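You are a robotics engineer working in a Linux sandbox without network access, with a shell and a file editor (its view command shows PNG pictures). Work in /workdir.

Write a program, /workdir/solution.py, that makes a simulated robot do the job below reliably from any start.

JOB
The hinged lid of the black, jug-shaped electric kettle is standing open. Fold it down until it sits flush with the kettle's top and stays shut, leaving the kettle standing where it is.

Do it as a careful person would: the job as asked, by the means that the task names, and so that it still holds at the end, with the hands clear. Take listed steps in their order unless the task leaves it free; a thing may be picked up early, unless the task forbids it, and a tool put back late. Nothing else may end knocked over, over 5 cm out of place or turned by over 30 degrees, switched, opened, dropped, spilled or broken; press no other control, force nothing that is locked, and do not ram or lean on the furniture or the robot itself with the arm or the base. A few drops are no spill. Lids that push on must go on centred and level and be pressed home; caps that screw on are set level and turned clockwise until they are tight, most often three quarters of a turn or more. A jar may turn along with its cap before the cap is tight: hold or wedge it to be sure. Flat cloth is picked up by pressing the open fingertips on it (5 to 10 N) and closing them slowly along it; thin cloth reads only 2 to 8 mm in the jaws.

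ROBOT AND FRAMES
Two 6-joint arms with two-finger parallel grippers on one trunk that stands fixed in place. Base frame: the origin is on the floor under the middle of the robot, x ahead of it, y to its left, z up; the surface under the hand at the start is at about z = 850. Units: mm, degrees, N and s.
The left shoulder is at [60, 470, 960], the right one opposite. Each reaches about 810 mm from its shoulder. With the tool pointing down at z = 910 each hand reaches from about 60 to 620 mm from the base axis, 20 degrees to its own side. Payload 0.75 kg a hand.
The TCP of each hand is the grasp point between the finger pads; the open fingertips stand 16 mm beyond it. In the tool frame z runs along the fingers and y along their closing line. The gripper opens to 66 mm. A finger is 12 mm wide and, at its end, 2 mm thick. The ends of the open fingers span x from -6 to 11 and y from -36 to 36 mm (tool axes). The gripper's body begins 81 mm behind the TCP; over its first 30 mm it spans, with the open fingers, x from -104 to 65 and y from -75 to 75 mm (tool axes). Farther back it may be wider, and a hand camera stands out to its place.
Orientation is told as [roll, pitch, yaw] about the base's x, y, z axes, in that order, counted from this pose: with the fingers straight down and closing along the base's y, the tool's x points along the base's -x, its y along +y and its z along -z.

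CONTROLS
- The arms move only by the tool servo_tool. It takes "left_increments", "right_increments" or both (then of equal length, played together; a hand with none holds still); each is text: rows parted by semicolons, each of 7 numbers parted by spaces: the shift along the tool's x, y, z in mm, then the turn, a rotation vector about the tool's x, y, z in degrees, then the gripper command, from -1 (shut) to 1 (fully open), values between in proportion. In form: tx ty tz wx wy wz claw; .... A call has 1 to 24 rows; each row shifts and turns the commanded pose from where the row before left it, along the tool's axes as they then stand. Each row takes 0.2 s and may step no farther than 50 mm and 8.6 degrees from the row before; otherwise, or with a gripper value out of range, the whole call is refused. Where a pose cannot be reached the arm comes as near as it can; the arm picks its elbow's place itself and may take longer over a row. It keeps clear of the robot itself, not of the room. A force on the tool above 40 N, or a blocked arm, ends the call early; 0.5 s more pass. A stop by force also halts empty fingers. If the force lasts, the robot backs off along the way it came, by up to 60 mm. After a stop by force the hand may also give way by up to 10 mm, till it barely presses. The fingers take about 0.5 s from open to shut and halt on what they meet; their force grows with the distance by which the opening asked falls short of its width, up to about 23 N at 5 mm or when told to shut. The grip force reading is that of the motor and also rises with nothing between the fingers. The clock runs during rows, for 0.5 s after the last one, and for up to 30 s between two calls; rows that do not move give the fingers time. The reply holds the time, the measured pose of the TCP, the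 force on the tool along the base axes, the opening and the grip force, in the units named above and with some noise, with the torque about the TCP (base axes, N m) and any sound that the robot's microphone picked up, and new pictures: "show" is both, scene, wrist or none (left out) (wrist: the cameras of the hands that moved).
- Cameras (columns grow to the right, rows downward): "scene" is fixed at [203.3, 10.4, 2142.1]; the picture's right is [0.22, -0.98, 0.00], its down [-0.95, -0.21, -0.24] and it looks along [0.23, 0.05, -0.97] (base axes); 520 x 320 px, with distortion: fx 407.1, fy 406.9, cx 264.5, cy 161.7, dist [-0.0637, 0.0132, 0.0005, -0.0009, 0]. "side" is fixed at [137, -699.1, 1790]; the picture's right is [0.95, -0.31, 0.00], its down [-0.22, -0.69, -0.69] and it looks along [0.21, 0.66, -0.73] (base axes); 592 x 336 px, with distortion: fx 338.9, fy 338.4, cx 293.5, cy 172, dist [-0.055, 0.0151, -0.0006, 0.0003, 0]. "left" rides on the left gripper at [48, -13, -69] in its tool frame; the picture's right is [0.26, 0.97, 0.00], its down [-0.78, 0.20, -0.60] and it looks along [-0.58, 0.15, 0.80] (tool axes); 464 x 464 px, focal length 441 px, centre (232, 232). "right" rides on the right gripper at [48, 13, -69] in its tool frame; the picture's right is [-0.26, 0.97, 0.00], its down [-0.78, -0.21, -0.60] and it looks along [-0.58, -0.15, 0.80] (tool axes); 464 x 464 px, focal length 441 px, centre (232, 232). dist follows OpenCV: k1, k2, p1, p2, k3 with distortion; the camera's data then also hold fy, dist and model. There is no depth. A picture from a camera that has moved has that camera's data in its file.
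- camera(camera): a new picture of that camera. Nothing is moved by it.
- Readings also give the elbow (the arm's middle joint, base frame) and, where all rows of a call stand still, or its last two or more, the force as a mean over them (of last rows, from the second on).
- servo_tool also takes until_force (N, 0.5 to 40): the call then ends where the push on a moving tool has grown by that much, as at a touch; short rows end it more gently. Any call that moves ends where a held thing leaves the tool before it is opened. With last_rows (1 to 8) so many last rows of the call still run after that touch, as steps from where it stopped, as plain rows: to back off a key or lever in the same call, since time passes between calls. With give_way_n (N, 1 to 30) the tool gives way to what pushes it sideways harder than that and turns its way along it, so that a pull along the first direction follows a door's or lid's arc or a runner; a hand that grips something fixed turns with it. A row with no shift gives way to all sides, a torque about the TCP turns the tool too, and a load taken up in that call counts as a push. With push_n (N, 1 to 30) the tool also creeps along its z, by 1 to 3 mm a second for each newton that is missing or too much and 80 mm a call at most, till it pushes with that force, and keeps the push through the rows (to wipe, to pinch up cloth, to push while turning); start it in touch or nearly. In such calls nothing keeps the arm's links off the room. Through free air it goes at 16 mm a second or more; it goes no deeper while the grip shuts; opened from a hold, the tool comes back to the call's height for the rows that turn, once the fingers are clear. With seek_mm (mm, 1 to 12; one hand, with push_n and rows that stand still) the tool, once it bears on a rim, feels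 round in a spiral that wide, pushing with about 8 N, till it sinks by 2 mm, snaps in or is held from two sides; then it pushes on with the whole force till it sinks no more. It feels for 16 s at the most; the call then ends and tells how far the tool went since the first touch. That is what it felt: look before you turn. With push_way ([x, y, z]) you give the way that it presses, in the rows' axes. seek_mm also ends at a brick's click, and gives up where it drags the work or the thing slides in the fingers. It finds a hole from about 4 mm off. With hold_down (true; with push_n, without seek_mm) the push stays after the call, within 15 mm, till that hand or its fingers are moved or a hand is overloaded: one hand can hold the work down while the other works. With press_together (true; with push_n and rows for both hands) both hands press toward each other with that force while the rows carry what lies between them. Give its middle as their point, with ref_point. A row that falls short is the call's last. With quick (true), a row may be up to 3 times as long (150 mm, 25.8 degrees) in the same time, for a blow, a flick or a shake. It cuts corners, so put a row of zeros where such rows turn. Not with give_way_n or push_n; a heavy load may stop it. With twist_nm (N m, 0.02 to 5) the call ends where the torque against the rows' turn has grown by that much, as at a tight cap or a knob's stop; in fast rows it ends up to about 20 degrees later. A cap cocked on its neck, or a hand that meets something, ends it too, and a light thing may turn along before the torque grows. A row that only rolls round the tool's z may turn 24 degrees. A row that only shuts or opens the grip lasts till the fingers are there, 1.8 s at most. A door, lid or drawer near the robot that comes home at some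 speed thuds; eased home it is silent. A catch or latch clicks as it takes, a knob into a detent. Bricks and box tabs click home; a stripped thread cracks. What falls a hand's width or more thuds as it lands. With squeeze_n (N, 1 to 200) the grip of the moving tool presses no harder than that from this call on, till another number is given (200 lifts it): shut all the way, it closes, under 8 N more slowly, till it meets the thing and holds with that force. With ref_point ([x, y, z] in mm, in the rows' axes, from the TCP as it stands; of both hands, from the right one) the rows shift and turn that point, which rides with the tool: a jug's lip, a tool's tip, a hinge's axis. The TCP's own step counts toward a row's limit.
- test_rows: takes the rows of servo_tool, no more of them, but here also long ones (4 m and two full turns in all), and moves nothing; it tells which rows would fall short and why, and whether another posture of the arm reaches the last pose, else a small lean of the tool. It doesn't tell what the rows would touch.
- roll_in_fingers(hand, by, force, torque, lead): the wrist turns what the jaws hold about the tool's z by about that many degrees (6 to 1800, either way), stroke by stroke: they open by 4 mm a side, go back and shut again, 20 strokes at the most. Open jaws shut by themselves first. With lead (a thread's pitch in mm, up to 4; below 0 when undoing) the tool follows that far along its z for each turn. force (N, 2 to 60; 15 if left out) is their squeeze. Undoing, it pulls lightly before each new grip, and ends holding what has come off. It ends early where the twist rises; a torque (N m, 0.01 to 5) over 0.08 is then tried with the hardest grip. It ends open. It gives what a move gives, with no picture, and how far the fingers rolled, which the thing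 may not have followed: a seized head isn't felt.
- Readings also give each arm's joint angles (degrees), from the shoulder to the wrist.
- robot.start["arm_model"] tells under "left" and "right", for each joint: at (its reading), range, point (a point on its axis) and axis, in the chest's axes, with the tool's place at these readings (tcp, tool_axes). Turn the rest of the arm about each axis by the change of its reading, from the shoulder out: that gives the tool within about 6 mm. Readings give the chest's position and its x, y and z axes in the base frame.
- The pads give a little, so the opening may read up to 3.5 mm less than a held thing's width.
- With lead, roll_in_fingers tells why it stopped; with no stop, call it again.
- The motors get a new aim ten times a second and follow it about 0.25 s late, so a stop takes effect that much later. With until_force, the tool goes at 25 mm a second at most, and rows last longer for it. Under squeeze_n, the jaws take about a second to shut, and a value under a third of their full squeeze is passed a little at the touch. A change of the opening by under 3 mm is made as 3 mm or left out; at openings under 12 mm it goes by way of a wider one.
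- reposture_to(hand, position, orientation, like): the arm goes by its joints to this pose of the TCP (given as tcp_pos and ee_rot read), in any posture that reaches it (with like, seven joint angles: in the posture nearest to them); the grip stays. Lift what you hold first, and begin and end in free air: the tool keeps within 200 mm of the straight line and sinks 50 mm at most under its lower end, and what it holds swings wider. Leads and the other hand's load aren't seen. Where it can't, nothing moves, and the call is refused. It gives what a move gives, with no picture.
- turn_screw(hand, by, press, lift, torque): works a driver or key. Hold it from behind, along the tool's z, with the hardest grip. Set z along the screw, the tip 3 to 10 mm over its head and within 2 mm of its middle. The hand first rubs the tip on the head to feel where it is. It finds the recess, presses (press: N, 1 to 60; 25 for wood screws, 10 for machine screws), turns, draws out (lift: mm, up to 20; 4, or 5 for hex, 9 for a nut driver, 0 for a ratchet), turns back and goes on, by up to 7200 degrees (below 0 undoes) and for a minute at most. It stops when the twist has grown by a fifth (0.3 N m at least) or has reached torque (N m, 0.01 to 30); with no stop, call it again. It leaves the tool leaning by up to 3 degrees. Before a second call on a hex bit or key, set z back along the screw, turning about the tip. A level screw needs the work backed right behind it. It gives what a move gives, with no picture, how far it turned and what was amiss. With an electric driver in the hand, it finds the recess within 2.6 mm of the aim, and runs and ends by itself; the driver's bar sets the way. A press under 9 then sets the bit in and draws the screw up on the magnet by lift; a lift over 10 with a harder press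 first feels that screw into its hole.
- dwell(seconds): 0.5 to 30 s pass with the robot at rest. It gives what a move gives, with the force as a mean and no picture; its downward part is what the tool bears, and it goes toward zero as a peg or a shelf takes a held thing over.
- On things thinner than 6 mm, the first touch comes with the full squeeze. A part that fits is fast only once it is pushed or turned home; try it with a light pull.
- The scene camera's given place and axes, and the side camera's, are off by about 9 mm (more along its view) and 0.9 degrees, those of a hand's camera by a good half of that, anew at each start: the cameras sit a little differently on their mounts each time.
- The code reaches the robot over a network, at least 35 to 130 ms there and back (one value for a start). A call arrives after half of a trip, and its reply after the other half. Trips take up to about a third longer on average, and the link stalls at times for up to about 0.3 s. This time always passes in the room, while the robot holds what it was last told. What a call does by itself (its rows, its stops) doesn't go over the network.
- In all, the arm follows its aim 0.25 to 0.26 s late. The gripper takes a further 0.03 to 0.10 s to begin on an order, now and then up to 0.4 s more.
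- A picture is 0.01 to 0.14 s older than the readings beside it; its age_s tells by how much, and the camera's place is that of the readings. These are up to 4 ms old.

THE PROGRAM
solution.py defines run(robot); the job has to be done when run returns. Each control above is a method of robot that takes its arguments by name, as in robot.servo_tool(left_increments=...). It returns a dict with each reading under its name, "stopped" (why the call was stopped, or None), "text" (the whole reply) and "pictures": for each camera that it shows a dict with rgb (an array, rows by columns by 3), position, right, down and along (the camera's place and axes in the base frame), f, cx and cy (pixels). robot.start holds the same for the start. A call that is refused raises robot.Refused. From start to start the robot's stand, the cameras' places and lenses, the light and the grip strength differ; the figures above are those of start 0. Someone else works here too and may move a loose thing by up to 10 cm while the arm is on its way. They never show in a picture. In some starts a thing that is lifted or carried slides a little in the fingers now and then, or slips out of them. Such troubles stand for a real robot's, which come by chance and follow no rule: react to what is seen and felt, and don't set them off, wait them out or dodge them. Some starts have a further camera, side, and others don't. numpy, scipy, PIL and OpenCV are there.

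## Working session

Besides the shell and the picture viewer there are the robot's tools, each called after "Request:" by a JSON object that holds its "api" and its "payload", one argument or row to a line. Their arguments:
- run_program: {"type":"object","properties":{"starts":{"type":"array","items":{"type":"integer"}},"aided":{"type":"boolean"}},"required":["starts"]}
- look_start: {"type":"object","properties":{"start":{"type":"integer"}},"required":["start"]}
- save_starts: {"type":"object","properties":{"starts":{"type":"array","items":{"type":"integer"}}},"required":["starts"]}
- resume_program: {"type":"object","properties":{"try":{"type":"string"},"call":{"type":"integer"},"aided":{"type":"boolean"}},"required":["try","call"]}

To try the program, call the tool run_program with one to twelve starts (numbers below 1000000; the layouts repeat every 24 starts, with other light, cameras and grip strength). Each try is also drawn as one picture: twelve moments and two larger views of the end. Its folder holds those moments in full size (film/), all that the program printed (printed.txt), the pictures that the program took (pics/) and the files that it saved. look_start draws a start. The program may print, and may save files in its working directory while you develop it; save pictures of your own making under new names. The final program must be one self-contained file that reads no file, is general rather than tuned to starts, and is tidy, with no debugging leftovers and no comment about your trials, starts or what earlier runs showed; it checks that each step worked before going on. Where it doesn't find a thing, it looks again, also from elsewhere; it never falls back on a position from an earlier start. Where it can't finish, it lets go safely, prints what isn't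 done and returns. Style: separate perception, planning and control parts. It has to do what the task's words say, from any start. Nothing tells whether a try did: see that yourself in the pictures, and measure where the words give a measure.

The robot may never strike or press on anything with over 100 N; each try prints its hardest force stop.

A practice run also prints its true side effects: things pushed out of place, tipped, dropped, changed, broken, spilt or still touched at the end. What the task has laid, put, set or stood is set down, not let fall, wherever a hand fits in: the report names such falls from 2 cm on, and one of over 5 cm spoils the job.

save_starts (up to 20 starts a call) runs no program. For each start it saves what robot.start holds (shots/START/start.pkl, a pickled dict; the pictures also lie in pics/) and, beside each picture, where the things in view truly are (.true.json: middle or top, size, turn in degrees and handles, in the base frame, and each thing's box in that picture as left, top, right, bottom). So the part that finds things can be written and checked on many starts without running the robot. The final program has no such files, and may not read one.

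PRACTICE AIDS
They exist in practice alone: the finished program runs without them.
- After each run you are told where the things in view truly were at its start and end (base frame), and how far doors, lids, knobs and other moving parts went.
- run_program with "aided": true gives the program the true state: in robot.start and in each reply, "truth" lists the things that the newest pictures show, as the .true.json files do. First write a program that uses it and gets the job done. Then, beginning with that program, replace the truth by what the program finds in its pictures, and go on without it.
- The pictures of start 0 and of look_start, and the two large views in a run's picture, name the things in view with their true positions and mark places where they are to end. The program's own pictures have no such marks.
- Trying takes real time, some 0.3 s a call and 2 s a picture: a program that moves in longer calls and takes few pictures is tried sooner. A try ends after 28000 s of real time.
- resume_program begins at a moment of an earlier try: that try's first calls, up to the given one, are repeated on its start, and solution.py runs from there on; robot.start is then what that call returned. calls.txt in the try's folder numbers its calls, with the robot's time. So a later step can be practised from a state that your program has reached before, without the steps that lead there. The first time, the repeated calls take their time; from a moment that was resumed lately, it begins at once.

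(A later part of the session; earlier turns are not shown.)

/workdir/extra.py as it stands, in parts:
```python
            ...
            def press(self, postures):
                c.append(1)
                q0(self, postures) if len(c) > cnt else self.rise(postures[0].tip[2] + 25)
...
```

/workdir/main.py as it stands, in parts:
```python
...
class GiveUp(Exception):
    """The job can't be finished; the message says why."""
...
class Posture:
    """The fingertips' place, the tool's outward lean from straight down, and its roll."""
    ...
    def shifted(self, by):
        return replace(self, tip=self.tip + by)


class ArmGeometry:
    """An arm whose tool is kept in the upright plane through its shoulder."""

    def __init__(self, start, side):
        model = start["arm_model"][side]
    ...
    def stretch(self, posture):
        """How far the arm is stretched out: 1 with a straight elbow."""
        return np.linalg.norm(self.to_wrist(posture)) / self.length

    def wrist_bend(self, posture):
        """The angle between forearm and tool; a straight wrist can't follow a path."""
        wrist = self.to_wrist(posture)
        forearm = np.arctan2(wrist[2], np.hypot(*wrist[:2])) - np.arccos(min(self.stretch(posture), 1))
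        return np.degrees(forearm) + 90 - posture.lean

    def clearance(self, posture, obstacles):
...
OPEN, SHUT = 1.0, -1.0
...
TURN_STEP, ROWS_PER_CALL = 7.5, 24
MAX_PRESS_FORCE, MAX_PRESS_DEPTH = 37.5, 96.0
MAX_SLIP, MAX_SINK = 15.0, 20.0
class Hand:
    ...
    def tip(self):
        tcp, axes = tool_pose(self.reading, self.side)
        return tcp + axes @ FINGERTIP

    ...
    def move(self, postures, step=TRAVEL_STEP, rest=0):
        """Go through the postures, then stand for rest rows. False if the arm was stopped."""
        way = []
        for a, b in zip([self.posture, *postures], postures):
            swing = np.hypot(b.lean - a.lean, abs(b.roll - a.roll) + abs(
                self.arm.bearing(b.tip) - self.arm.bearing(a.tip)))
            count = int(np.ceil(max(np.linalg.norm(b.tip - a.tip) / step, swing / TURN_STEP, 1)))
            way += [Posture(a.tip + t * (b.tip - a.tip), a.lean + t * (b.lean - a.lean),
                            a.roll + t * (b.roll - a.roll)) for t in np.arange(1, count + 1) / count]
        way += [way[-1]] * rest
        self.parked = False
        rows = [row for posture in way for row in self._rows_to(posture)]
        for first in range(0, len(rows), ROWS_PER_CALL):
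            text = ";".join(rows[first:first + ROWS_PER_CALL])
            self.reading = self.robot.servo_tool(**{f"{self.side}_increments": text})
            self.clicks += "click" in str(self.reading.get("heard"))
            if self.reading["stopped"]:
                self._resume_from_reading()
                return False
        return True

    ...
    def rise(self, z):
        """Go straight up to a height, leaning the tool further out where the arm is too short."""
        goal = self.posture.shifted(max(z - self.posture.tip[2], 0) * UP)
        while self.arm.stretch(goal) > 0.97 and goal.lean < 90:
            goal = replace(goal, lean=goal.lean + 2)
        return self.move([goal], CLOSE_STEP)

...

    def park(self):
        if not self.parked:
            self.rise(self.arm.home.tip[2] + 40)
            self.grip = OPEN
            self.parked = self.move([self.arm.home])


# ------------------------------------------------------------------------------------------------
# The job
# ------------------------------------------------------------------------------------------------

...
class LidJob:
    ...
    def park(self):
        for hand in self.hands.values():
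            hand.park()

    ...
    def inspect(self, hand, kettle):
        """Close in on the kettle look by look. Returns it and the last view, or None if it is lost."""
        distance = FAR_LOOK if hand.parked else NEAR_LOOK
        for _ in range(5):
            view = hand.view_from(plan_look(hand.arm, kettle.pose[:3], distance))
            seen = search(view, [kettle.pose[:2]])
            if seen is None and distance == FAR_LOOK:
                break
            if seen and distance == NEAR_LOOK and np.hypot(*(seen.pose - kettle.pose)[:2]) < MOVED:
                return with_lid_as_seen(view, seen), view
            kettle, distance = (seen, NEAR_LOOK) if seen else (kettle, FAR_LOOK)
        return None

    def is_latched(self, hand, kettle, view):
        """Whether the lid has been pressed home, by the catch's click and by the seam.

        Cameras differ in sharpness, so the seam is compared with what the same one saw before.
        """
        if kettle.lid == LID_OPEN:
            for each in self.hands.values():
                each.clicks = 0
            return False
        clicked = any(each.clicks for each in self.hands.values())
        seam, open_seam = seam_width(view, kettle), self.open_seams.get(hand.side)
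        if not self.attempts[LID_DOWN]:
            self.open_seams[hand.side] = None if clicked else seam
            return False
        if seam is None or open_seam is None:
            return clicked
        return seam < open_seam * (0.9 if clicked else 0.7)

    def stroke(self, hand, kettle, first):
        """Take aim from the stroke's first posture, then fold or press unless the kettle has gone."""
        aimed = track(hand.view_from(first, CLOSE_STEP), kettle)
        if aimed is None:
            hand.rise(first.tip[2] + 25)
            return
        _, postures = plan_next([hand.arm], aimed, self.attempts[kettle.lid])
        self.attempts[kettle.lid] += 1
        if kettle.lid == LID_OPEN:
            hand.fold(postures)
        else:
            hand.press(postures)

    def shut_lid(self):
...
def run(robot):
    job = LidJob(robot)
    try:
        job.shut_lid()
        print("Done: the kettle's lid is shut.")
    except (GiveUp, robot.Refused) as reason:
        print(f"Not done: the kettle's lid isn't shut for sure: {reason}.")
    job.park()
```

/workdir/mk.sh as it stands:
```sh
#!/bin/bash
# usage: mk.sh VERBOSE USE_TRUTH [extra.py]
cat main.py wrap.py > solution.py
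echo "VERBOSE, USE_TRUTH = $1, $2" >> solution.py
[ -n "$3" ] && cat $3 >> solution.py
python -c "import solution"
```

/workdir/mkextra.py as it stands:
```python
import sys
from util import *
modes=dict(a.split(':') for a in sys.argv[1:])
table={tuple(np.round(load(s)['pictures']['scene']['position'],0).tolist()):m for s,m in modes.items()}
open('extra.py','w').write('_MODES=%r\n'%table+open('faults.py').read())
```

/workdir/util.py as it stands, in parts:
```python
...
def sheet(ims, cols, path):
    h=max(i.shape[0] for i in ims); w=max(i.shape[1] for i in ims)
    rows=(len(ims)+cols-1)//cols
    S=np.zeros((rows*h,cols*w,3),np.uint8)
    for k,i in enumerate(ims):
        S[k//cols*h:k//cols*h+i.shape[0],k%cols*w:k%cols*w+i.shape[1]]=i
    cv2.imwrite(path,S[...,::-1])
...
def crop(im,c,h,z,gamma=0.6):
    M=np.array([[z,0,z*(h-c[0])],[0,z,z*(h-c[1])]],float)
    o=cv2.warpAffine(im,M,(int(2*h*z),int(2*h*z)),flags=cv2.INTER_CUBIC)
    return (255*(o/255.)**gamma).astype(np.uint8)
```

```bash
cd /workdir && cp main.py main_v2.py && python - <<'E'
s=open('main.py').read()
def rep(a,b):
    global s
    assert s.count(a)==1,a
    s=s.replace(a,b)
rep('''        Cameras differ in sharpness, so the seam is compared with what the same one saw before.
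        """''','''        Cameras differ in sharpness, so the seam is compared with what the same one saw before.
        A click that the seam doesn't bear out counts after one more press.
        """''')
rep('''            return clicked
        return seam < open_seam * (0.9 if clicked else 0.7)
''','''            return clicked
        if clicked:
            self.open_seams.clear()
        return seam < open_seam * (0.9 if clicked else 0.7)
''')
rep('MAX_PRESS_FORCE, MAX_PRESS_DEPTH = 37.5, 96.0','MAX_PRESS_FORCE, MAX_PRESS_DEPTH = 36.5, 96.0')
rep('''    def park(self):
        if not self.parked:
            self.rise(self.arm.home.tip[2] + 40)
            self.grip = OPEN
            self.parked = self.move([self.arm.home])
''','''    def park(self):
        """Go back to the first posture, by a higher way each time that the arm is stopped."""
        for height in (40, 70, 100):
            if not self.parked:
                self.rise(self.arm.home.tip[2] + height)
                self.grip = OPEN
                self.parked = self.move([self.arm.home])
        if not self.parked:
            raise GiveUp(f"the {self.side} arm is stopped on its way back")
''')
rep('''    try:
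        job.shut_lid()
        print("Done: the kettle's lid is shut.")
    except (GiveUp, robot.Refused) as reason:
        print(f"Not done: the kettle's lid isn't shut for sure: {reason}.")
    job.park()
''','''    for step, aim in ((job.shut_lid, "shutting the kettle's lid"), (job.park, "getting clear")):
        try:
            step()
            print(f"Done: {aim}.")
        except (GiveUp, robot.Refused) as reason:
            print(f"Not done: {aim}; {reason}.")
''')
rep('''        forearm = np.arctan2(wrist[2], np.hypot(*wrist[:2])) - np.arccos(min(self.stretch(posture), 1))
        return np.degrees(forearm) + 90 - posture.lean
''','''        slope = np.arctan2(wrist[2], np.hypot(*wrist[:2]))
        forearm = slope - np.arccos(min(self.stretch(posture), 1))
        return np.degrees(forearm) + 90 - posture.lean
''')
rep('''            way += [Posture(a.tip + t * (b.tip - a.tip), a.lean + t * (b.lean - a.lean),
                            a.roll + t * (b.roll - a.roll)) for t in np.arange(1, count + 1) / count]
''','''            way += [a.toward(b, share) for share in np.arange(1, count + 1) / count]
''')
rep('''        return replace(self, tip=self.tip + by)
''','''        return replace(self, tip=self.tip + by)

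    def toward(self, other, share):
        return Posture(self.tip + share * (other.tip - self.tip),
                       self.lean + share * (other.lean - self.lean),
                       self.roll + share * (other.roll - self.roll))
''')
rep('"""Close in on the kettle look by look. Returns it and the last view, or None if it is lost."""','"""Close in look by look. Returns the kettle and the last view, or None if it is lost."""')
rep('"""Take aim from the stroke\'s first posture, then fold or press unless the kettle has gone."""','"""Take aim from the first posture, then fold or press, unless the kettle has gone."""')
open('main.py','w').write(s)
E
awk 'length>100{print FILENAME": "FNR": "length}' main.py; python -m pyflakes main.py 2>&1 | head; python - <<'E'
import re,ast
s=open('/workdir/main.py').read()
t=ast.parse(s)
names=set()
for n in ast.walk(t):
    if isinstance(n,(ast.FunctionDef,ast.ClassDef)): names.add(n.name)
for n in t.body:
    if isinstance(n,ast.Assign):
        for x in ast.walk(n.targets[0]):
            if isinstance(x,ast.Name): names.add(x.id)
    if isinstance(n,(ast.Import,ast.ImportFrom)):
        for a in n.names: names.add(a.asname or a.name)
print([n for n in names if len(re.findall(r'\b'+n+r'\b',s))<2])
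E
python mkextra.py 8:stale0,-15 7:deaf && ./mk.sh 0 0 extra.py
```

```text
python3.13: No module named pyflakes
[]
```

Request:
{"api": "run_program", "payload": {
  "starts": [8,7],
  "aided": true
}}

```text
start 8: the program ran to its end; ended at 98 s after 59 calls; force stops 0; side effects: none; picture: runs/015_start8/film.png
truly, at the start (base frame, mm): kettle lid middle [520.0, -17.0, 1092.0], turned to 84.8 degrees (shut 0.0, open 85.0); oven glove middle [411.0, 461.0, 864.0], turned -82.0 degrees; kettle plug middle [540.0, 738.0, 980.0], turned 0.0 degrees; kettle cord middle [592.0, 403.0, 860.0]; hob minus key middle [612.0, -485.0, 856.0], slid to -0.0 (shut 0.0, open 2.0); hob power key middle [612.0, -565.0, 856.0], slid to -0.0 (shut 0.0, open 2.0); left ring key middle [612.0, -360.0, 856.0], slid to -0.0 (shut 0.0, open 2.0)
truly, at the end (base frame, mm): kettle lid middle [520.0, 8.0, 1053.0], turned to -0.0 degrees (shut 0.0, open 85.0); oven glove middle [411.0, 461.0, 864.0], turned -82.0 degrees; kettle plug middle [540.0, 738.0, 980.0], turned 0.0 degrees; kettle cord middle [592.0, 403.0, 860.0]; hob minus key middle [612.0, -485.0, 856.0], slid to -0.0 (shut 0.0, open 2.0); hob power key middle [612.0, -565.0, 856.0], slid to -0.0 (shut 0.0, open 2.0); left ring key middle [612.0, -360.0, 856.0], slid to -0.0 (shut 0.0, open 2.0)
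truly, parts that move: kettle lid turns from 0 (shut) to 85 (open) degrees: 84.8 at the start, -0 to 84.8 on the way, -0 at the end; hob minus key slides from 0 (shut) to 2 (open) mm: -0 at the start, -0 to -0 on the way, -0 at the end; hob power key slides from 0 (shut) to 2 (open) mm: -0 at the start, -0 to -0 on the way, -0 at the end; left ring key slides from 0 (shut) to 2 (open) mm: -0 at the start, -0 to -0 on the way, -0 at the end; kettle switch turns from 0 (shut) to 12 (open) degrees: 0 at the start, 0 to 0 on the way, 0 at the end; rice cooker lid catch turns from 0 (shut) to 22 (open) degrees: -0 at the start, -0 to -0 on the way, -0 at the end; cook key slides from 0 (shut) to 2 (open) mm: -0 at the start, -0 to -0 on the way, -0 at the end
MODE ['stale0,-15']
search scene ([514.1, -3.6, 845.5, 90.2, -0.0, -0.0, -0.0], 2.0, 0.93) true ([520.0, -25.0, 1059.0], 84.8)
search right ([526.6, -5.3, 843.7, 87.8, -5.6, -6.7, 0.4], 85.0, 0.94) true ([520.0, -25.0, 1059.0], 84.8)
search right ([526.3, -7.7, 844.5, 86.7, -5.9, -6.3, 0.1], 85.0, 0.89) true ([520.0, -25.0, 1059.0], 84.8)
  lid 85.0
  made stale
track right ([528.3, -7.1, 841.5, 86.5, -6.8, -5.7, 0.2], 85.0, 0.85) true ([520.0, -25.0, 1059.0], 84.8)
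search right ([527.5, -8.2, 845.1, 86.3, -6.0, -6.2, 0.0], 2.0, 0.94) true ([520.0, -25.0, 1059.0], 2.6)
  lid 2.0
  seam None
search left ([513.6, -1.7, 857.3, 90.0, -1.0, 3.2, 0.2], 2.0, 0.99) true ([520.0, -25.0, 1059.0], 2.6)
search left ([512.5, -2.1, 856.9, 89.8, -0.9, 3.3, 0.1], 2.0, 0.97) true ([520.0, -25.0, 1059.0], 2.6)
  lid 2.0
  made stale
  seam 0.55
track left ([513.7, -3.0, 856.6, 89.2, -0.8, 3.5, 0.1], 2.0, 0.99) true ([520.0, -25.0, 1059.0], 2.6)
  61s left rows 1 tip [ 517.   40. 1063.] F [ 11. -10.  17.] click 
search left ([512.9, -2.2, 856.6, 89.6, -0.8, 3.3, 0.0], 2.0, 0.96) true ([520.0, -25.0, 1059.0], -0.0)
  lid 2.0
  seam 1.22
track left ([513.8, -2.8, 856.8, 89.2, -0.8, 3.3, 0.0], 2.0, 0.96) true ([520.0, -25.0, 1059.0], -0.0)
search left ([512.7, -2.5, 857.0, 89.6, -0.9, 3.2, 0.1], 2.0, 0.99) true ([520.0, -25.0, 1059.0], -0.0)
  lid 2.0
  seam 1.07
Done: shutting the kettle's lid.
Done: getting clear.
max F 39

start 7: the program ran to its end; ended at 84 s after 49 calls; force stops 1, the hardest at 40 N; side effects: none; picture: runs/015_start7/film.png
truly, at the start (base frame, mm): kettle lid middle [570.0, -17.0, 1092.0], turned to 84.8 degrees (shut 0.0, open 85.0); oven glove middle [461.0, 461.0, 864.0], turned -82.0 degrees; kettle plug middle [590.0, 738.0, 980.0], turned 0.0 degrees
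truly, at the end (base frame, mm): kettle lid middle [570.0, 8.0, 1053.0], turned to -0.0 degrees (shut 0.0, open 85.0); oven glove middle [461.0, 461.0, 864.0], turned -82.0 degrees; kettle plug middle [590.0, 738.0, 980.0], turned 0.0 degrees
truly, parts that move: kettle lid turns from 0 (shut) to 85 (open) degrees: 84.8 at the start, -0 to 84.8 on the way, -0 at the end; kettle switch turns from 0 (shut) to 12 (open) degrees: 0 at the start, 0 to 0 on the way, 0 at the end; rice cooker lid catch turns from 0 (shut) to 22 (open) degrees: -0 at the start, -0 to -0 on the way, -0 at the end; left ring key slides from 0 (shut) to 2 (open) mm: -0 at the start, -0 to -0 on the way, -0 at the end
MODE ['deaf']
search scene ([564.4, 2.5, 845.7, 89.4, 0.0, -0.0, 0.0], 85.0, 0.87) true ([570.0, -25.0, 1059.0], 84.8)
search right ([565.3, 1.7, 858.9, 88.9, -3.8, -1.4, -0.0], 85.0, 0.95) true ([570.0, -25.0, 1059.0], 84.8)
search right ([563.8, 1.5, 858.6, 88.7, -3.8, -1.1, 0.1], 85.0, 0.88) true ([570.0, -25.0, 1059.0], 84.8)
  lid 85.0
track right ([564.6, 1.6, 858.5, 89.1, -4.0, -1.1, 0.1], 85.0, 0.88) true ([570.0, -25.0, 1059.0], 84.8)
search right ([564.6, 1.4, 858.8, 88.3, -3.7, -1.1, -0.2], 2.0, 0.92) true ([570.0, -25.0, 1059.0], 2.6)
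  lid 2.0
  seam None
search left ([571.4, 3.3, 839.1, 90.5, -1.4, -1.5, -0.1], 2.0, 0.93) true ([570.0, -25.0, 1059.0], 2.6)
search left ([571.7, 5.4, 839.0, 90.5, -1.0, -1.7, -0.0], 2.0, 0.97) true ([570.0, -25.0, 1059.0], 2.6)
  lid 2.0
  seam 1.45
track left ([571.7, 5.8, 838.9, 90.6, -1.1, -2.2, -0.0], 2.0, 0.98) true ([570.0, -25.0, 1059.0], 2.6)
  60s left rows 1 tip [ 575.   47. 1054.] F [ 7. -6. 14.] click 
  69s left rows 1 tip [ 578.   46. 1055.] F [-2.  3. -2.]  stopped in row 1 (left hand): the force on the tool passed its limit at 40 N (the readings are from after the stop); the commanded pose is now the measured one
search left ([570.6, 4.5, 839.8, 90.6, -1.2, -1.6, 0.0], 2.0, 0.97) true ([570.0, -26.0, 1059.0], -0.0)
  lid 2.0
  seam 0.71
Done: shutting the kettle's lid.
Done: getting clear.
max F 36
```

```bash
cd /workdir && cp main.py solution.py && python -c "import solution" && grep -nE "truth|pickle|open\(|debug|TODO|start [0-9]" solution.py; sed -n '/^class LidJob/,$p' solution.py
```

```text
class LidJob:
    def __init__(self, robot):
        self.robot = robot
        self.hands = {side: Hand(robot, side) for side in ("left", "right")}
        self.arms = [hand.arm for hand in self.hands.values()]
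        self.attempts = {LID_OPEN: 0, LID_DOWN: 0}
        self.open_seams = {}

    def take(self, side):
        """One hand, once the other is out of its way."""
        for hand in self.hands.values():
            if hand.side != side:
                hand.park()
        return self.hands[side]

    def park(self):
        for hand in self.hands.values():
            hand.park()

    def find_kettle(self):
        """Search the counter with the fixed cameras and, failing that, with those of the hands."""
        self.park()
        for name in ("scene", "side", "scene"):
            if name in self.robot.start["pictures"]:
                view = View(self.robot.camera(camera=name)["pictures"][name])
                kettle = search(view, COUNTER_CELLS)
                if kettle:
                    return kettle
        for side, sign in (("right", -1), ("left", 1)):
            hand = self.take(side)
            for x, y in ((540, 240), (480, 0), (620, 0)):
                foot = np.array([x, sign * y, COUNTER_Z])
                view = hand.view_from(plan_look(hand.arm, foot, FAR_LOOK))
                kettle = search(view, [foot[:2]])
                if kettle:
                    return kettle
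        raise GiveUp("the kettle wasn't found")

    def inspect(self, hand, kettle):
        """Close in look by look. Returns the kettle and the last view, or None if it is lost."""
        distance = FAR_LOOK if hand.parked else NEAR_LOOK
        for _ in range(5):
            view = hand.view_from(plan_look(hand.arm, kettle.pose[:3], distance))
            seen = search(view, [kettle.pose[:2]])
            if seen is None and distance == FAR_LOOK:
                break
            if seen and distance == NEAR_LOOK and np.hypot(*(seen.pose - kettle.pose)[:2]) < MOVED:
                return with_lid_as_seen(view, seen), view
            kettle, distance = (seen, NEAR_LOOK) if seen else (kettle, FAR_LOOK)
        return None

    def is_latched(self, hand, kettle, view):
        """Whether the lid has been pressed home, by the catch's click and by the seam.

        Cameras differ in sharpness, so the seam is compared with what the same one saw before.
        A click that the seam doesn't bear out counts after one more press.
        """
        if kettle.lid == LID_OPEN:
            for each in self.hands.values():
                each.clicks = 0
            return False
        clicked = any(each.clicks for each in self.hands.values())
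        seam, open_seam = seam_width(view, kettle), self.open_seams.get(hand.side)
        if not self.attempts[LID_DOWN]:
            self.open_seams[hand.side] = None if clicked else seam
            return False
        if seam is None or open_seam is None:
            return clicked
        if clicked:
            self.open_seams.clear()
        return seam < open_seam * (0.9 if clicked else 0.7)

    def stroke(self, hand, kettle, first):
        """Take aim from the first posture, then fold or press, unless the kettle has gone."""
        aimed = track(hand.view_from(first, CLOSE_STEP), kettle)
        if aimed is None:
            hand.rise(first.tip[2] + 25)
            return
        _, postures = plan_next([hand.arm], aimed, self.attempts[kettle.lid])
        self.attempts[kettle.lid] += 1
        if kettle.lid == LID_OPEN:
            hand.fold(postures)
        else:
            hand.press(postures)

    def shut_lid(self):
        kettle, hand = replace(self.find_kettle(), lid=LID_OPEN), None
        for _ in range(MAX_ROUNDS):
            hand = hand or self.take(plan_next(self.arms, kettle, 0)[0])
            sight = self.inspect(hand, kettle)
            if sight is None:
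                kettle, hand = replace(self.find_kettle(), lid=kettle.lid), None
                continue
            kettle, view = sight
            if self.is_latched(hand, kettle, view):
                return
            if self.attempts[kettle.lid] == MAX_ATTEMPTS:
                break
            side, postures = plan_next(self.arms, kettle, self.attempts[kettle.lid])
            if side == hand.side:
                self.stroke(hand, kettle, postures[0])
            else:
                hand = self.take(side)
        raise GiveUp("it still stands open" if kettle.lid == LID_OPEN
                     else "it is folded down, but its catch wasn't seen to take")


def run(robot):
    job = LidJob(robot)
    for step, aim in ((job.shut_lid, "shutting the kettle's lid"), (job.park, "getting clear")):
        try:
            step()
            print(f"Done: {aim}.")
        except (GiveUp, robot.Refused) as reason:
            print(f"Not done: {aim}; {reason}.")
```

Request:
{"api": "run_program", "payload": {
  "starts": [2400,2401,2402,31203,31204,31205,48006,48007,48008,720009,720010,720015]
}}

```text
start 2400: the program ran to its end; ended at 79 s after 41 calls; force stops 0; side effects: none; picture: runs/016_start2400/film.png
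truly, at the start (base frame, mm): kettle lid middle [520.0, 33.0, 1092.0], turned to 84.8 degrees (shut 0.0, open 85.0); oven glove middle [411.0, 511.0, 864.0], turned -82.0 degrees; kettle cord middle [592.0, 453.0, 860.0]; kettle plug middle [540.0, 788.0, 980.0], turned 0.0 degrees; hob power key middle [612.0, -515.0, 856.0], slid to -0.0 (shut 0.0, open 2.0); hob minus key middle [612.0, -435.0, 856.0], slid to -0.0 (shut 0.0, open 2.0)
truly, at the end (base frame, mm): kettle lid middle [520.0, 58.0, 1053.0], turned to -0.0 degrees (shut 0.0, open 85.0); oven glove middle [411.0, 511.0, 864.0], turned -82.0 degrees; kettle cord middle [592.0, 453.0, 860.0]; kettle plug middle [540.0, 788.0, 980.0], turned 0.0 degrees; hob power key middle [612.0, -515.0, 856.0], slid to -0.0 (shut 0.0, open 2.0); hob minus key middle [612.0, -435.0, 856.0], slid to -0.0 (shut 0.0, open 2.0); hob plus key middle [612.0, -595.0, 856.0], slid to -0.0 (shut 0.0, open 2.0)
truly, parts that move: kettle lid turns from 0 (shut) to 85 (open) degrees: 84.8 at the start, -0 to 84.8 on the way, -0 at the end; hob power key slides from 0 (shut) to 2 (open) mm: -0 at the start, -0 to -0 on the way, -0 at the end; hob minus key slides from 0 (shut) to 2 (open) mm: -0 at the start, -0 to -0 on the way, -0 at the end; kettle switch turns from 0 (shut) to 12 (open) degrees: 0 at the start, 0 to 0 on the way, 0 at the end; rice cooker lid catch turns from 0 (shut) to 22 (open) degrees: -0 at the start, -0 to -0 on the way, -0 at the end; cook key slides from 0 (shut) to 2 (open) mm: -0 at the start, -0 to -0 on the way, -0 at the end; hob plus key slides from 0 (shut) to 2 (open) mm: -0 at the start, -0 to -0 on the way, -0 at the end
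Done: shutting the kettle's lid.
Done: getting clear.

start 2401: the program ran to its end; ended at 80 s after 41 calls; force stops 0; side effects: none; picture: runs/016_start2401/film.png
truly, at the start (base frame, mm): kettle lid middle [570.0, -17.0, 1092.0], turned to 84.8 degrees (shut 0.0, open 85.0); oven glove middle [461.0, 461.0, 864.0], turned -82.0 degrees; kettle plug middle [590.0, 738.0, 980.0], turned 0.0 degrees
truly, at the end (base frame, mm): kettle lid middle [570.0, 8.0, 1053.0], turned to -0.0 degrees (shut 0.0, open 85.0); oven glove middle [461.0, 461.0, 864.0], turned -82.0 degrees; kettle plug middle [590.0, 738.0, 980.0], turned 0.0 degrees
truly, parts that move: kettle lid turns from 0 (shut) to 85 (open) degrees: 84.8 at the start, -0 to 84.8 on the way, -0 at the end; kettle switch turns from 0 (shut) to 12 (open) degrees: 0 at the start, 0 to 0 on the way, 0 at the end; rice cooker lid catch turns from 0 (shut) to 22 (open) degrees: -0 at the start, -0 to -0 on the way, -0 at the end; left ring key slides from 0 (shut) to 2 (open) mm: -0 at the start, -0 to -0 on the way, -0 at the end
Done: shutting the kettle's lid.
Done: getting clear.

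start 2402: the program ran to its end; ended at 77 s after 40 calls; force stops 0; side effects: none; picture: runs/016_start2402/film.png
truly, at the start (base frame, mm): kettle lid middle [520.0, -17.0, 1092.0], turned to 84.8 degrees (shut 0.0, open 85.0); oven glove middle [411.0, 461.0, 864.0], turned -82.0 degrees; kettle plug middle [540.0, 738.0, 980.0], turned 0.0 degrees; kettle cord middle [592.0, 403.0, 860.0]; hob minus key middle [612.0, -485.0, 856.0], slid to -0.0 (shut 0.0, open 2.0); hob power key middle [612.0, -565.0, 856.0], slid to -0.0 (shut 0.0, open 2.0); left ring key middle [612.0, -360.0, 856.0], slid to -0.0 (shut 0.0, open 2.0)
truly, at the end (base frame, mm): kettle lid middle [520.0, 8.0, 1053.0], turned to -0.0 degrees (shut 0.0, open 85.0); oven glove middle [411.0, 461.0, 864.0], turned -82.0 degrees; kettle plug middle [540.0, 738.0, 980.0], turned 0.0 degrees; kettle cord middle [592.0, 403.0, 860.0]; hob minus key middle [612.0, -485.0, 856.0], slid to -0.0 (shut 0.0, open 2.0); hob power key middle [612.0, -565.0, 856.0], slid to -0.0 (shut 0.0, open 2.0); left ring key middle [612.0, -360.0, 856.0], slid to -0.0 (shut 0.0, open 2.0)
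truly, parts that move: kettle lid turns from 0 (shut) to 85 (open) degrees: 84.8 at the start, -0 to 84.8 on the way, -0 at the end; hob minus key slides from 0 (shut) to 2 (open) mm: -0 at the start, -0 to -0 on the way, -0 at the end; hob power key slides from 0 (shut) to 2 (open) mm: -0 at the start, -0 to -0 on the way, -0 at the end; left ring key slides from 0 (shut) to 2 (open) mm: -0 at the start, -0 to -0 on the way, -0 at the end; kettle switch turns from 0 (shut) to 12 (open) degrees: 0 at the start, 0 to 0 on the way, 0 at the end; rice cooker lid catch turns from 0 (shut) to 22 (open) degrees: -0 at the start, -0 to -0 on the way, -0 at the end
Done: shutting the kettle's lid.
Done: getting clear.

start 31203: the program ran to its end; ended at 76 s after 35 calls; force stops 0; side effects: none; picture: runs/016_start31203/film.png
truly, at the start (base frame, mm): kettle lid middle [520.0, 33.0, 1092.0], turned to 84.8 degrees (shut 0.0, open 85.0); oven glove middle [411.0, 511.0, 864.0], turned -82.0 degrees; kettle cord middle [592.0, 453.0, 860.0]; kettle plug middle [540.0, 788.0, 980.0], turned 0.0 degrees; hob minus key middle [612.0, -435.0, 856.0], slid to -0.0 (shut 0.0, open 2.0); hob power key middle [612.0, -515.0, 856.0], slid to -0.0 (shut 0.0, open 2.0)
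truly, at the end (base frame, mm): kettle lid middle [520.0, 58.0, 1053.0], turned to -0.0 degrees (shut 0.0, open 85.0); oven glove middle [411.0, 511.0, 864.0], turned -82.0 degrees; kettle cord middle [592.0, 453.0, 860.0]; kettle plug middle [540.0, 788.0, 980.0], turned 0.0 degrees; hob minus key middle [612.0, -435.0, 856.0], slid to -0.0 (shut 0.0, open 2.0); hob power key middle [612.0, -515.0, 856.0], slid to -0.0 (shut 0.0, open 2.0)
truly, parts that move: kettle lid turns from 0 (shut) to 85 (open) degrees: 84.8 at the start, -0 to 84.8 on the way, -0 at the end; hob minus key slides from 0 (shut) to 2 (open) mm: -0 at the start, -0 to -0 on the way, -0 at the end; hob power key slides from 0 (shut) to 2 (open) mm: -0 at the start, -0 to -0 on the way, -0 at the end; kettle switch turns from 0 (shut) to 12 (open) degrees: 0 at the start, 0 to 0 on the way, 0 at the end; cook key slides from 0 (shut) to 2 (open) mm: -0 at the start, -0 to -0 on the way, -0 at the end; left ring key slides from 0 (shut) to 2 (open) mm: -0 at the start, -0 to -0 on the way, -0 at the end
Done: shutting the kettle's lid.
Done: getting clear.

start 31204: the program ran to its end; ended at 81 s after 43 calls; force stops 0; side effects: none; picture: runs/016_start31204/film.png
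truly, at the start (base frame, mm): kettle lid middle [570.0, -17.0, 1092.0], turned to 84.8 degrees (shut 0.0, open 85.0); oven glove middle [461.0, 461.0, 864.0], turned -82.0 degrees; kettle plug middle [590.0, 738.0, 980.0], turned 0.0 degrees
truly, at the end (base frame, mm): kettle lid middle [570.0, 8.0, 1053.0], turned to -0.0 degrees (shut 0.0, open 85.0); oven glove middle [461.0, 461.0, 864.0], turned -82.0 degrees; kettle plug middle [590.0, 738.0, 980.0], turned 0.0 degrees
truly, parts that move: kettle lid turns from 0 (shut) to 85 (open) degrees: 84.8 at the start, -0 to 84.8 on the way, -0 at the end; kettle switch turns from 0 (shut) to 12 (open) degrees: 0 at the start, 0 to 0 on the way, 0 at the end; rice cooker lid catch turns from 0 (shut) to 22 (open) degrees: -0 at the start, -0 to -0 on the way, -0 at the end
Done: shutting the kettle's lid.
Done: getting clear.

start 31205: the program ran to its end; ended at 76 s after 36 calls; force stops 0; side effects: none; picture: runs/016_start31205/film.png
truly, at the start (base frame, mm): kettle lid middle [520.0, -17.0, 1092.0], turned to 84.8 degrees (shut 0.0, open 85.0); oven glove middle [411.0, 461.0, 864.0], turned -82.0 degrees; kettle plug middle [540.0, 738.0, 980.0], turned 0.0 degrees; kettle cord middle [592.0, 403.0, 860.0]; hob minus key middle [612.0, -485.0, 856.0], slid to -0.0 (shut 0.0, open 2.0); hob power key middle [612.0, -565.0, 856.0], slid to -0.0 (shut 0.0, open 2.0); left ring key middle [612.0, -360.0, 856.0], slid to -0.0 (shut 0.0, open 2.0)
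truly, at the end (base frame, mm): kettle lid middle [520.0, 8.0, 1053.0], turned to -0.0 degrees (shut 0.0, open 85.0); oven glove middle [411.0, 461.0, 864.0], turned -82.0 degrees; kettle plug middle [540.0, 738.0, 980.0], turned 0.0 degrees; kettle cord middle [592.0, 403.0, 860.0]; hob minus key middle [612.0, -485.0, 856.0], slid to -0.0 (shut 0.0, open 2.0); hob power key middle [612.0, -565.0, 856.0], slid to -0.0 (shut 0.0, open 2.0); left ring key middle [612.0, -360.0, 856.0], slid to -0.0 (shut 0.0, open 2.0)
truly, parts that move: kettle lid turns from 0 (shut) to 85 (open) degrees: 84.8 at the start, -0 to 84.8 on the way, -0 at the end; hob minus key slides from 0 (shut) to 2 (open) mm: -0 at the start, -0 to -0 on the way, -0 at the end; hob power key slides from 0 (shut) to 2 (open) mm: -0 at the start, -0 to -0 on the way, -0 at the end; left ring key slides from 0 (shut) to 2 (open) mm: -0 at the start, -0 to -0 on the way, -0 at the end; kettle switch turns from 0 (shut) to 12 (open) degrees: 0 at the start, 0 to 0 on the way, 0 at the end; rice cooker lid catch turns from 0 (shut) to 22 (open) degrees: -0 at the start, -0 to -0 on the way, -0 at the end; cook key slides from 0 (shut) to 2 (open) mm: -0 at the start, -0 to -0 on the way, -0 at the end
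Done: shutting the kettle's lid.
Done: getting clear.

start 48006: the program ran to its end; ended at 79 s after 38 calls; force stops 0; side effects: none; picture: runs/016_start48006/film.png
truly, at the start (base frame, mm): kettle lid middle [520.0, 33.0, 1092.0], turned to 84.8 degrees (shut 0.0, open 85.0); oven glove middle [411.0, 511.0, 864.0], turned -82.0 degrees; kettle cord middle [592.0, 453.0, 860.0]; kettle plug middle [540.0, 788.0, 980.0], turned 0.0 degrees; hob minus key middle [612.0, -435.0, 856.0], slid to -0.0 (shut 0.0, open 2.0); hob power key middle [612.0, -515.0, 856.0], slid to -0.0 (shut 0.0, open 2.0)
truly, at the end (base frame, mm): kettle lid middle [520.0, 58.0, 1053.0], turned to -0.0 degrees (shut 0.0, open 85.0); oven glove middle [411.0, 511.0, 864.0], turned -82.0 degrees; kettle cord middle [592.0, 453.0, 860.0]; hob minus key middle [612.0, -435.0, 856.0], slid to -0.0 (shut 0.0, open 2.0); hob power key middle [612.0, -515.0, 856.0], slid to -0.0 (shut 0.0, open 2.0)
truly, parts that move: kettle lid turns from 0 (shut) to 85 (open) degrees: 84.8 at the start, -0 to 84.8 on the way, -0 at the end; hob minus key slides from 0 (shut) to 2 (open) mm: -0 at the start, -0 to -0 on the way, -0 at the end; hob power key slides from 0 (shut) to 2 (open) mm: -0 at the start, -0 to -0 on the way, -0 at the end; kettle switch turns from 0 (shut) to 12 (open) degrees: 0 at the start, 0 to 0 on the way, 0 at the end; rice cooker lid catch turns from 0 (shut) to 22 (open) degrees: -0 at the start, -0 to -0 on the way, -0 at the end; left ring key slides from 0 (shut) to 2 (open) mm: -0 at the start, -0 to -0 on the way, -0 at the end
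Done: shutting the kettle's lid.
Done: getting clear.

start 48007: the program ran to its end; ended at 76 s after 37 calls; force stops 0; side effects: none; picture: runs/016_start48007/film.png
truly, at the start (base frame, mm): kettle lid middle [570.0, -17.0, 1092.0], turned to 84.8 degrees (shut 0.0, open 85.0); oven glove middle [461.0, 461.0, 864.0], turned -82.0 degrees; kettle plug middle [590.0, 738.0, 980.0], turned 0.0 degrees
truly, at the end (base frame, mm): kettle lid middle [570.0, 8.0, 1053.0], turned to -0.0 degrees (shut 0.0, open 85.0); oven glove middle [461.0, 461.0, 864.0], turned -82.0 degrees; kettle plug middle [590.0, 738.0, 980.0], turned 0.0 degrees
truly, parts that move: kettle lid turns from 0 (shut) to 85 (open) degrees: 84.8 at the start, -0 to 84.8 on the way, -0 at the end; kettle switch turns from 0 (shut) to 12 (open) degrees: 0 at the start, 0 to 0 on the way, 0 at the end; rice cooker lid catch turns from 0 (shut) to 22 (open) degrees: -0 at the start, -0 to -0 on the way, -0 at the end
Done: shutting the kettle's lid.
Done: getting clear.

start 48008: the program ran to its end; ended at 79 s after 39 calls; force stops 0; side effects: none; picture: runs/016_start48008/film.png
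truly, at the start (base frame, mm): kettle lid middle [520.0, -17.0, 1092.0], turned to 84.8 degrees (shut 0.0, open 85.0); oven glove middle [411.0, 461.0, 864.0], turned -82.0 degrees; kettle cord middle [592.0, 403.0, 860.0]; hob minus key middle [612.0, -485.0, 856.0], slid to -0.0 (shut 0.0, open 2.0); hob power key middle [612.0, -565.0, 856.0], slid to -0.0 (shut 0.0, open 2.0); left ring key middle [612.0, -360.0, 856.0], slid to -0.0 (shut 0.0, open 2.0)
truly, at the end (base frame, mm): kettle lid middle [520.0, 8.0, 1053.0], turned to -0.0 degrees (shut 0.0, open 85.0); oven glove middle [411.0, 461.0, 864.0], turned -82.0 degrees; kettle cord middle [592.0, 403.0, 860.0]; hob minus key middle [612.0, -485.0, 856.0], slid to -0.0 (shut 0.0, open 2.0); hob power key middle [612.0, -565.0, 856.0], slid to -0.0 (shut 0.0, open 2.0); left ring key middle [612.0, -360.0, 856.0], slid to -0.0 (shut 0.0, open 2.0)
truly, parts that move: kettle lid turns from 0 (shut) to 85 (open) degrees: 84.8 at the start, -0 to 84.8 on the way, -0 at the end; hob minus key slides from 0 (shut) to 2 (open) mm: -0 at the start, -0 to -0 on the way, -0 at the end; hob power key slides from 0 (shut) to 2 (open) mm: -0 at the start, -0 to -0 on the way, -0 at the end; left ring key slides from 0 (shut) to 2 (open) mm: -0 at the start, -0 to -0 on the way, -0 at the end; kettle switch turns from 0 (shut) to 12 (open) degrees: 0 at the start, 0 to 0 on the way, 0 at the end; rice cooker lid catch turns from 0 (shut) to 22 (open) degrees: -0 at the start, -0 to -0 on the way, -0 at the end; cook key slides from 0 (shut) to 2 (open) mm: -0 at the start, -0 to -0 on the way, -0 at the end
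Done: shutting the kettle's lid.
Done: getting clear.

start 720009: the program ran to its end; ended at 80 s after 38 calls; force stops 0; side effects: none; picture: runs/016_start720009/film.png
truly, at the start (base frame, mm): kettle lid middle [520.0, 33.0, 1092.0], turned to 84.8 degrees (shut 0.0, open 85.0); oven glove middle [411.0, 511.0, 864.0], turned -82.0 degrees; kettle cord middle [592.0, 453.0, 860.0]; kettle plug middle [540.0, 788.0, 980.0], turned 0.0 degrees; hob minus key middle [612.0, -435.0, 856.0], slid to -0.0 (shut 0.0, open 2.0); hob power key middle [612.0, -515.0, 856.0], slid to -0.0 (shut 0.0, open 2.0)
truly, at the end (base frame, mm): kettle lid middle [520.0, 58.0, 1053.0], turned to -0.0 degrees (shut 0.0, open 85.0); oven glove middle [411.0, 511.0, 864.0], turned -82.0 degrees; kettle cord middle [592.0, 453.0, 860.0]; kettle plug middle [540.0, 788.0, 980.0], turned 0.0 degrees; hob minus key middle [612.0, -435.0, 856.0], slid to -0.0 (shut 0.0, open 2.0); hob power key middle [612.0, -515.0, 856.0], slid to -0.0 (shut 0.0, open 2.0)
truly, parts that move: kettle lid turns from 0 (shut) to 85 (open) degrees: 84.8 at the start, -0 to 84.8 on the way, -0 at the end; hob minus key slides from 0 (shut) to 2 (open) mm: -0 at the start, -0 to -0 on the way, -0 at the end; hob power key slides from 0 (shut) to 2 (open) mm: -0 at the start, -0 to -0 on the way, -0 at the end; kettle switch turns from 0 (shut) to 12 (open) degrees: 0 at the start, 0 to 0 on the way, 0 at the end; rice cooker lid catch turns from 0 (shut) to 22 (open) degrees: -0 at the start, -0 to -0 on the way, -0 at the end
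Done: shutting the kettle's lid.
Done: getting clear.

start 720010: the program ran to its end; ended at 77 s after 40 calls; force stops 0; side effects: none; picture: runs/016_start720010/film.png
truly, at the start (base frame, mm): kettle lid middle [570.0, -17.0, 1092.0], turned to 84.8 degrees (shut 0.0, open 85.0); oven glove middle [461.0, 461.0, 864.0], turned -82.0 degrees; kettle plug middle [590.0, 738.0, 980.0], turned 0.0 degrees
truly, at the end (base frame, mm): kettle lid middle [570.0, 8.0, 1053.0], turned to -0.0 degrees (shut 0.0, open 85.0); oven glove middle [461.0, 461.0, 864.0], turned -82.0 degrees; kettle plug middle [590.0, 738.0, 980.0], turned 0.0 degrees
truly, parts that move: kettle lid turns from 0 (shut) to 85 (open) degrees: 84.8 at the start, -0 to 84.8 on the way, -0 at the end; kettle switch turns from 0 (shut) to 12 (open) degrees: 0 at the start, 0 to 0 on the way, 0 at the end; rice cooker lid catch turns from 0 (shut) to 22 (open) degrees: -0 at the start, -0 to -0 on the way, -0 at the end; cook key slides from 0 (shut) to 2 (open) mm: -0 at the start, -0 to -0 on the way, -0 at the end
Done: shutting the kettle's lid.
Done: getting clear.

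start 720015: the program ran to its end; ended at 83 s after 43 calls; force stops 0; side effects: none; picture: runs/016_start720015/film.png
truly, at the start (base frame, mm): kettle lid middle [570.0, -17.0, 1092.0], turned to 84.8 degrees (shut 0.0, open 85.0); oven glove middle [461.0, 461.0, 864.0], turned -82.0 degrees; kettle plug middle [590.0, 738.0, 980.0], turned 0.0 degrees
truly, at the end (base frame, mm): kettle lid middle [570.0, 8.0, 1053.0], turned to -0.0 degrees (shut 0.0, open 85.0); oven glove middle [461.0, 461.0, 864.0], turned -82.0 degrees; kettle plug middle [590.0, 738.0, 980.0], turned 0.0 degrees
truly, parts that move: kettle lid turns from 0 (shut) to 85 (open) degrees: 84.8 at the start, -0 to 84.8 on the way, -0 at the end; kettle switch turns from 0 (shut) to 12 (open) degrees: 0 at the start, 0 to 0 on the way, 0 at the end; rice cooker lid catch turns from 0 (shut) to 22 (open) degrees: -0 at the start, -0 to -0 on the way, -0 at the end; cook key slides from 0 (shut) to 2 (open) mm: -0 at the start, -0 to -0 on the way, -0 at the end; left ring key slides from 0 (shut) to 2 (open) mm: -0 at the start, -0 to -0 on the way, -0 at the end
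Done: shutting the kettle's lid.
Done: getting clear.
```

```bash
cd /workdir && ls runs/016_start2400/pics | tr '\n' ' ' && python - <<'E'
from util import *
import glob
ims=[]
for r in sorted(glob.glob('runs/016_*')):
    p=sorted(glob.glob(r+'/pics/*_left.png'))[-1]
    im=cv2.imread(p)[...,::-1].copy()
    o=crop(im,np.array([232,225]),150,1.05,.65)
    cv2.putText(o,r[14:],(5,18),0,.6,(255,255,0),2); ims.append(o)
sheet(ims,4,'v/final_lids.png')
E
```

```text
000_left.json 000_left.png 000_right.json 000_right.png 000_scene.json 000_scene.png 000_side.json 000_side.png 001_scene.json 001_scene.png 005_right.json 005_right.png 007_right.json 007_right.png 010_right.json 010_right.png 018_right.json 018_right.png 027_left.json 027_left.png 029_left.json 029_left.png 032_left.json 032_left.png 047_left.json 047_left.png 
```

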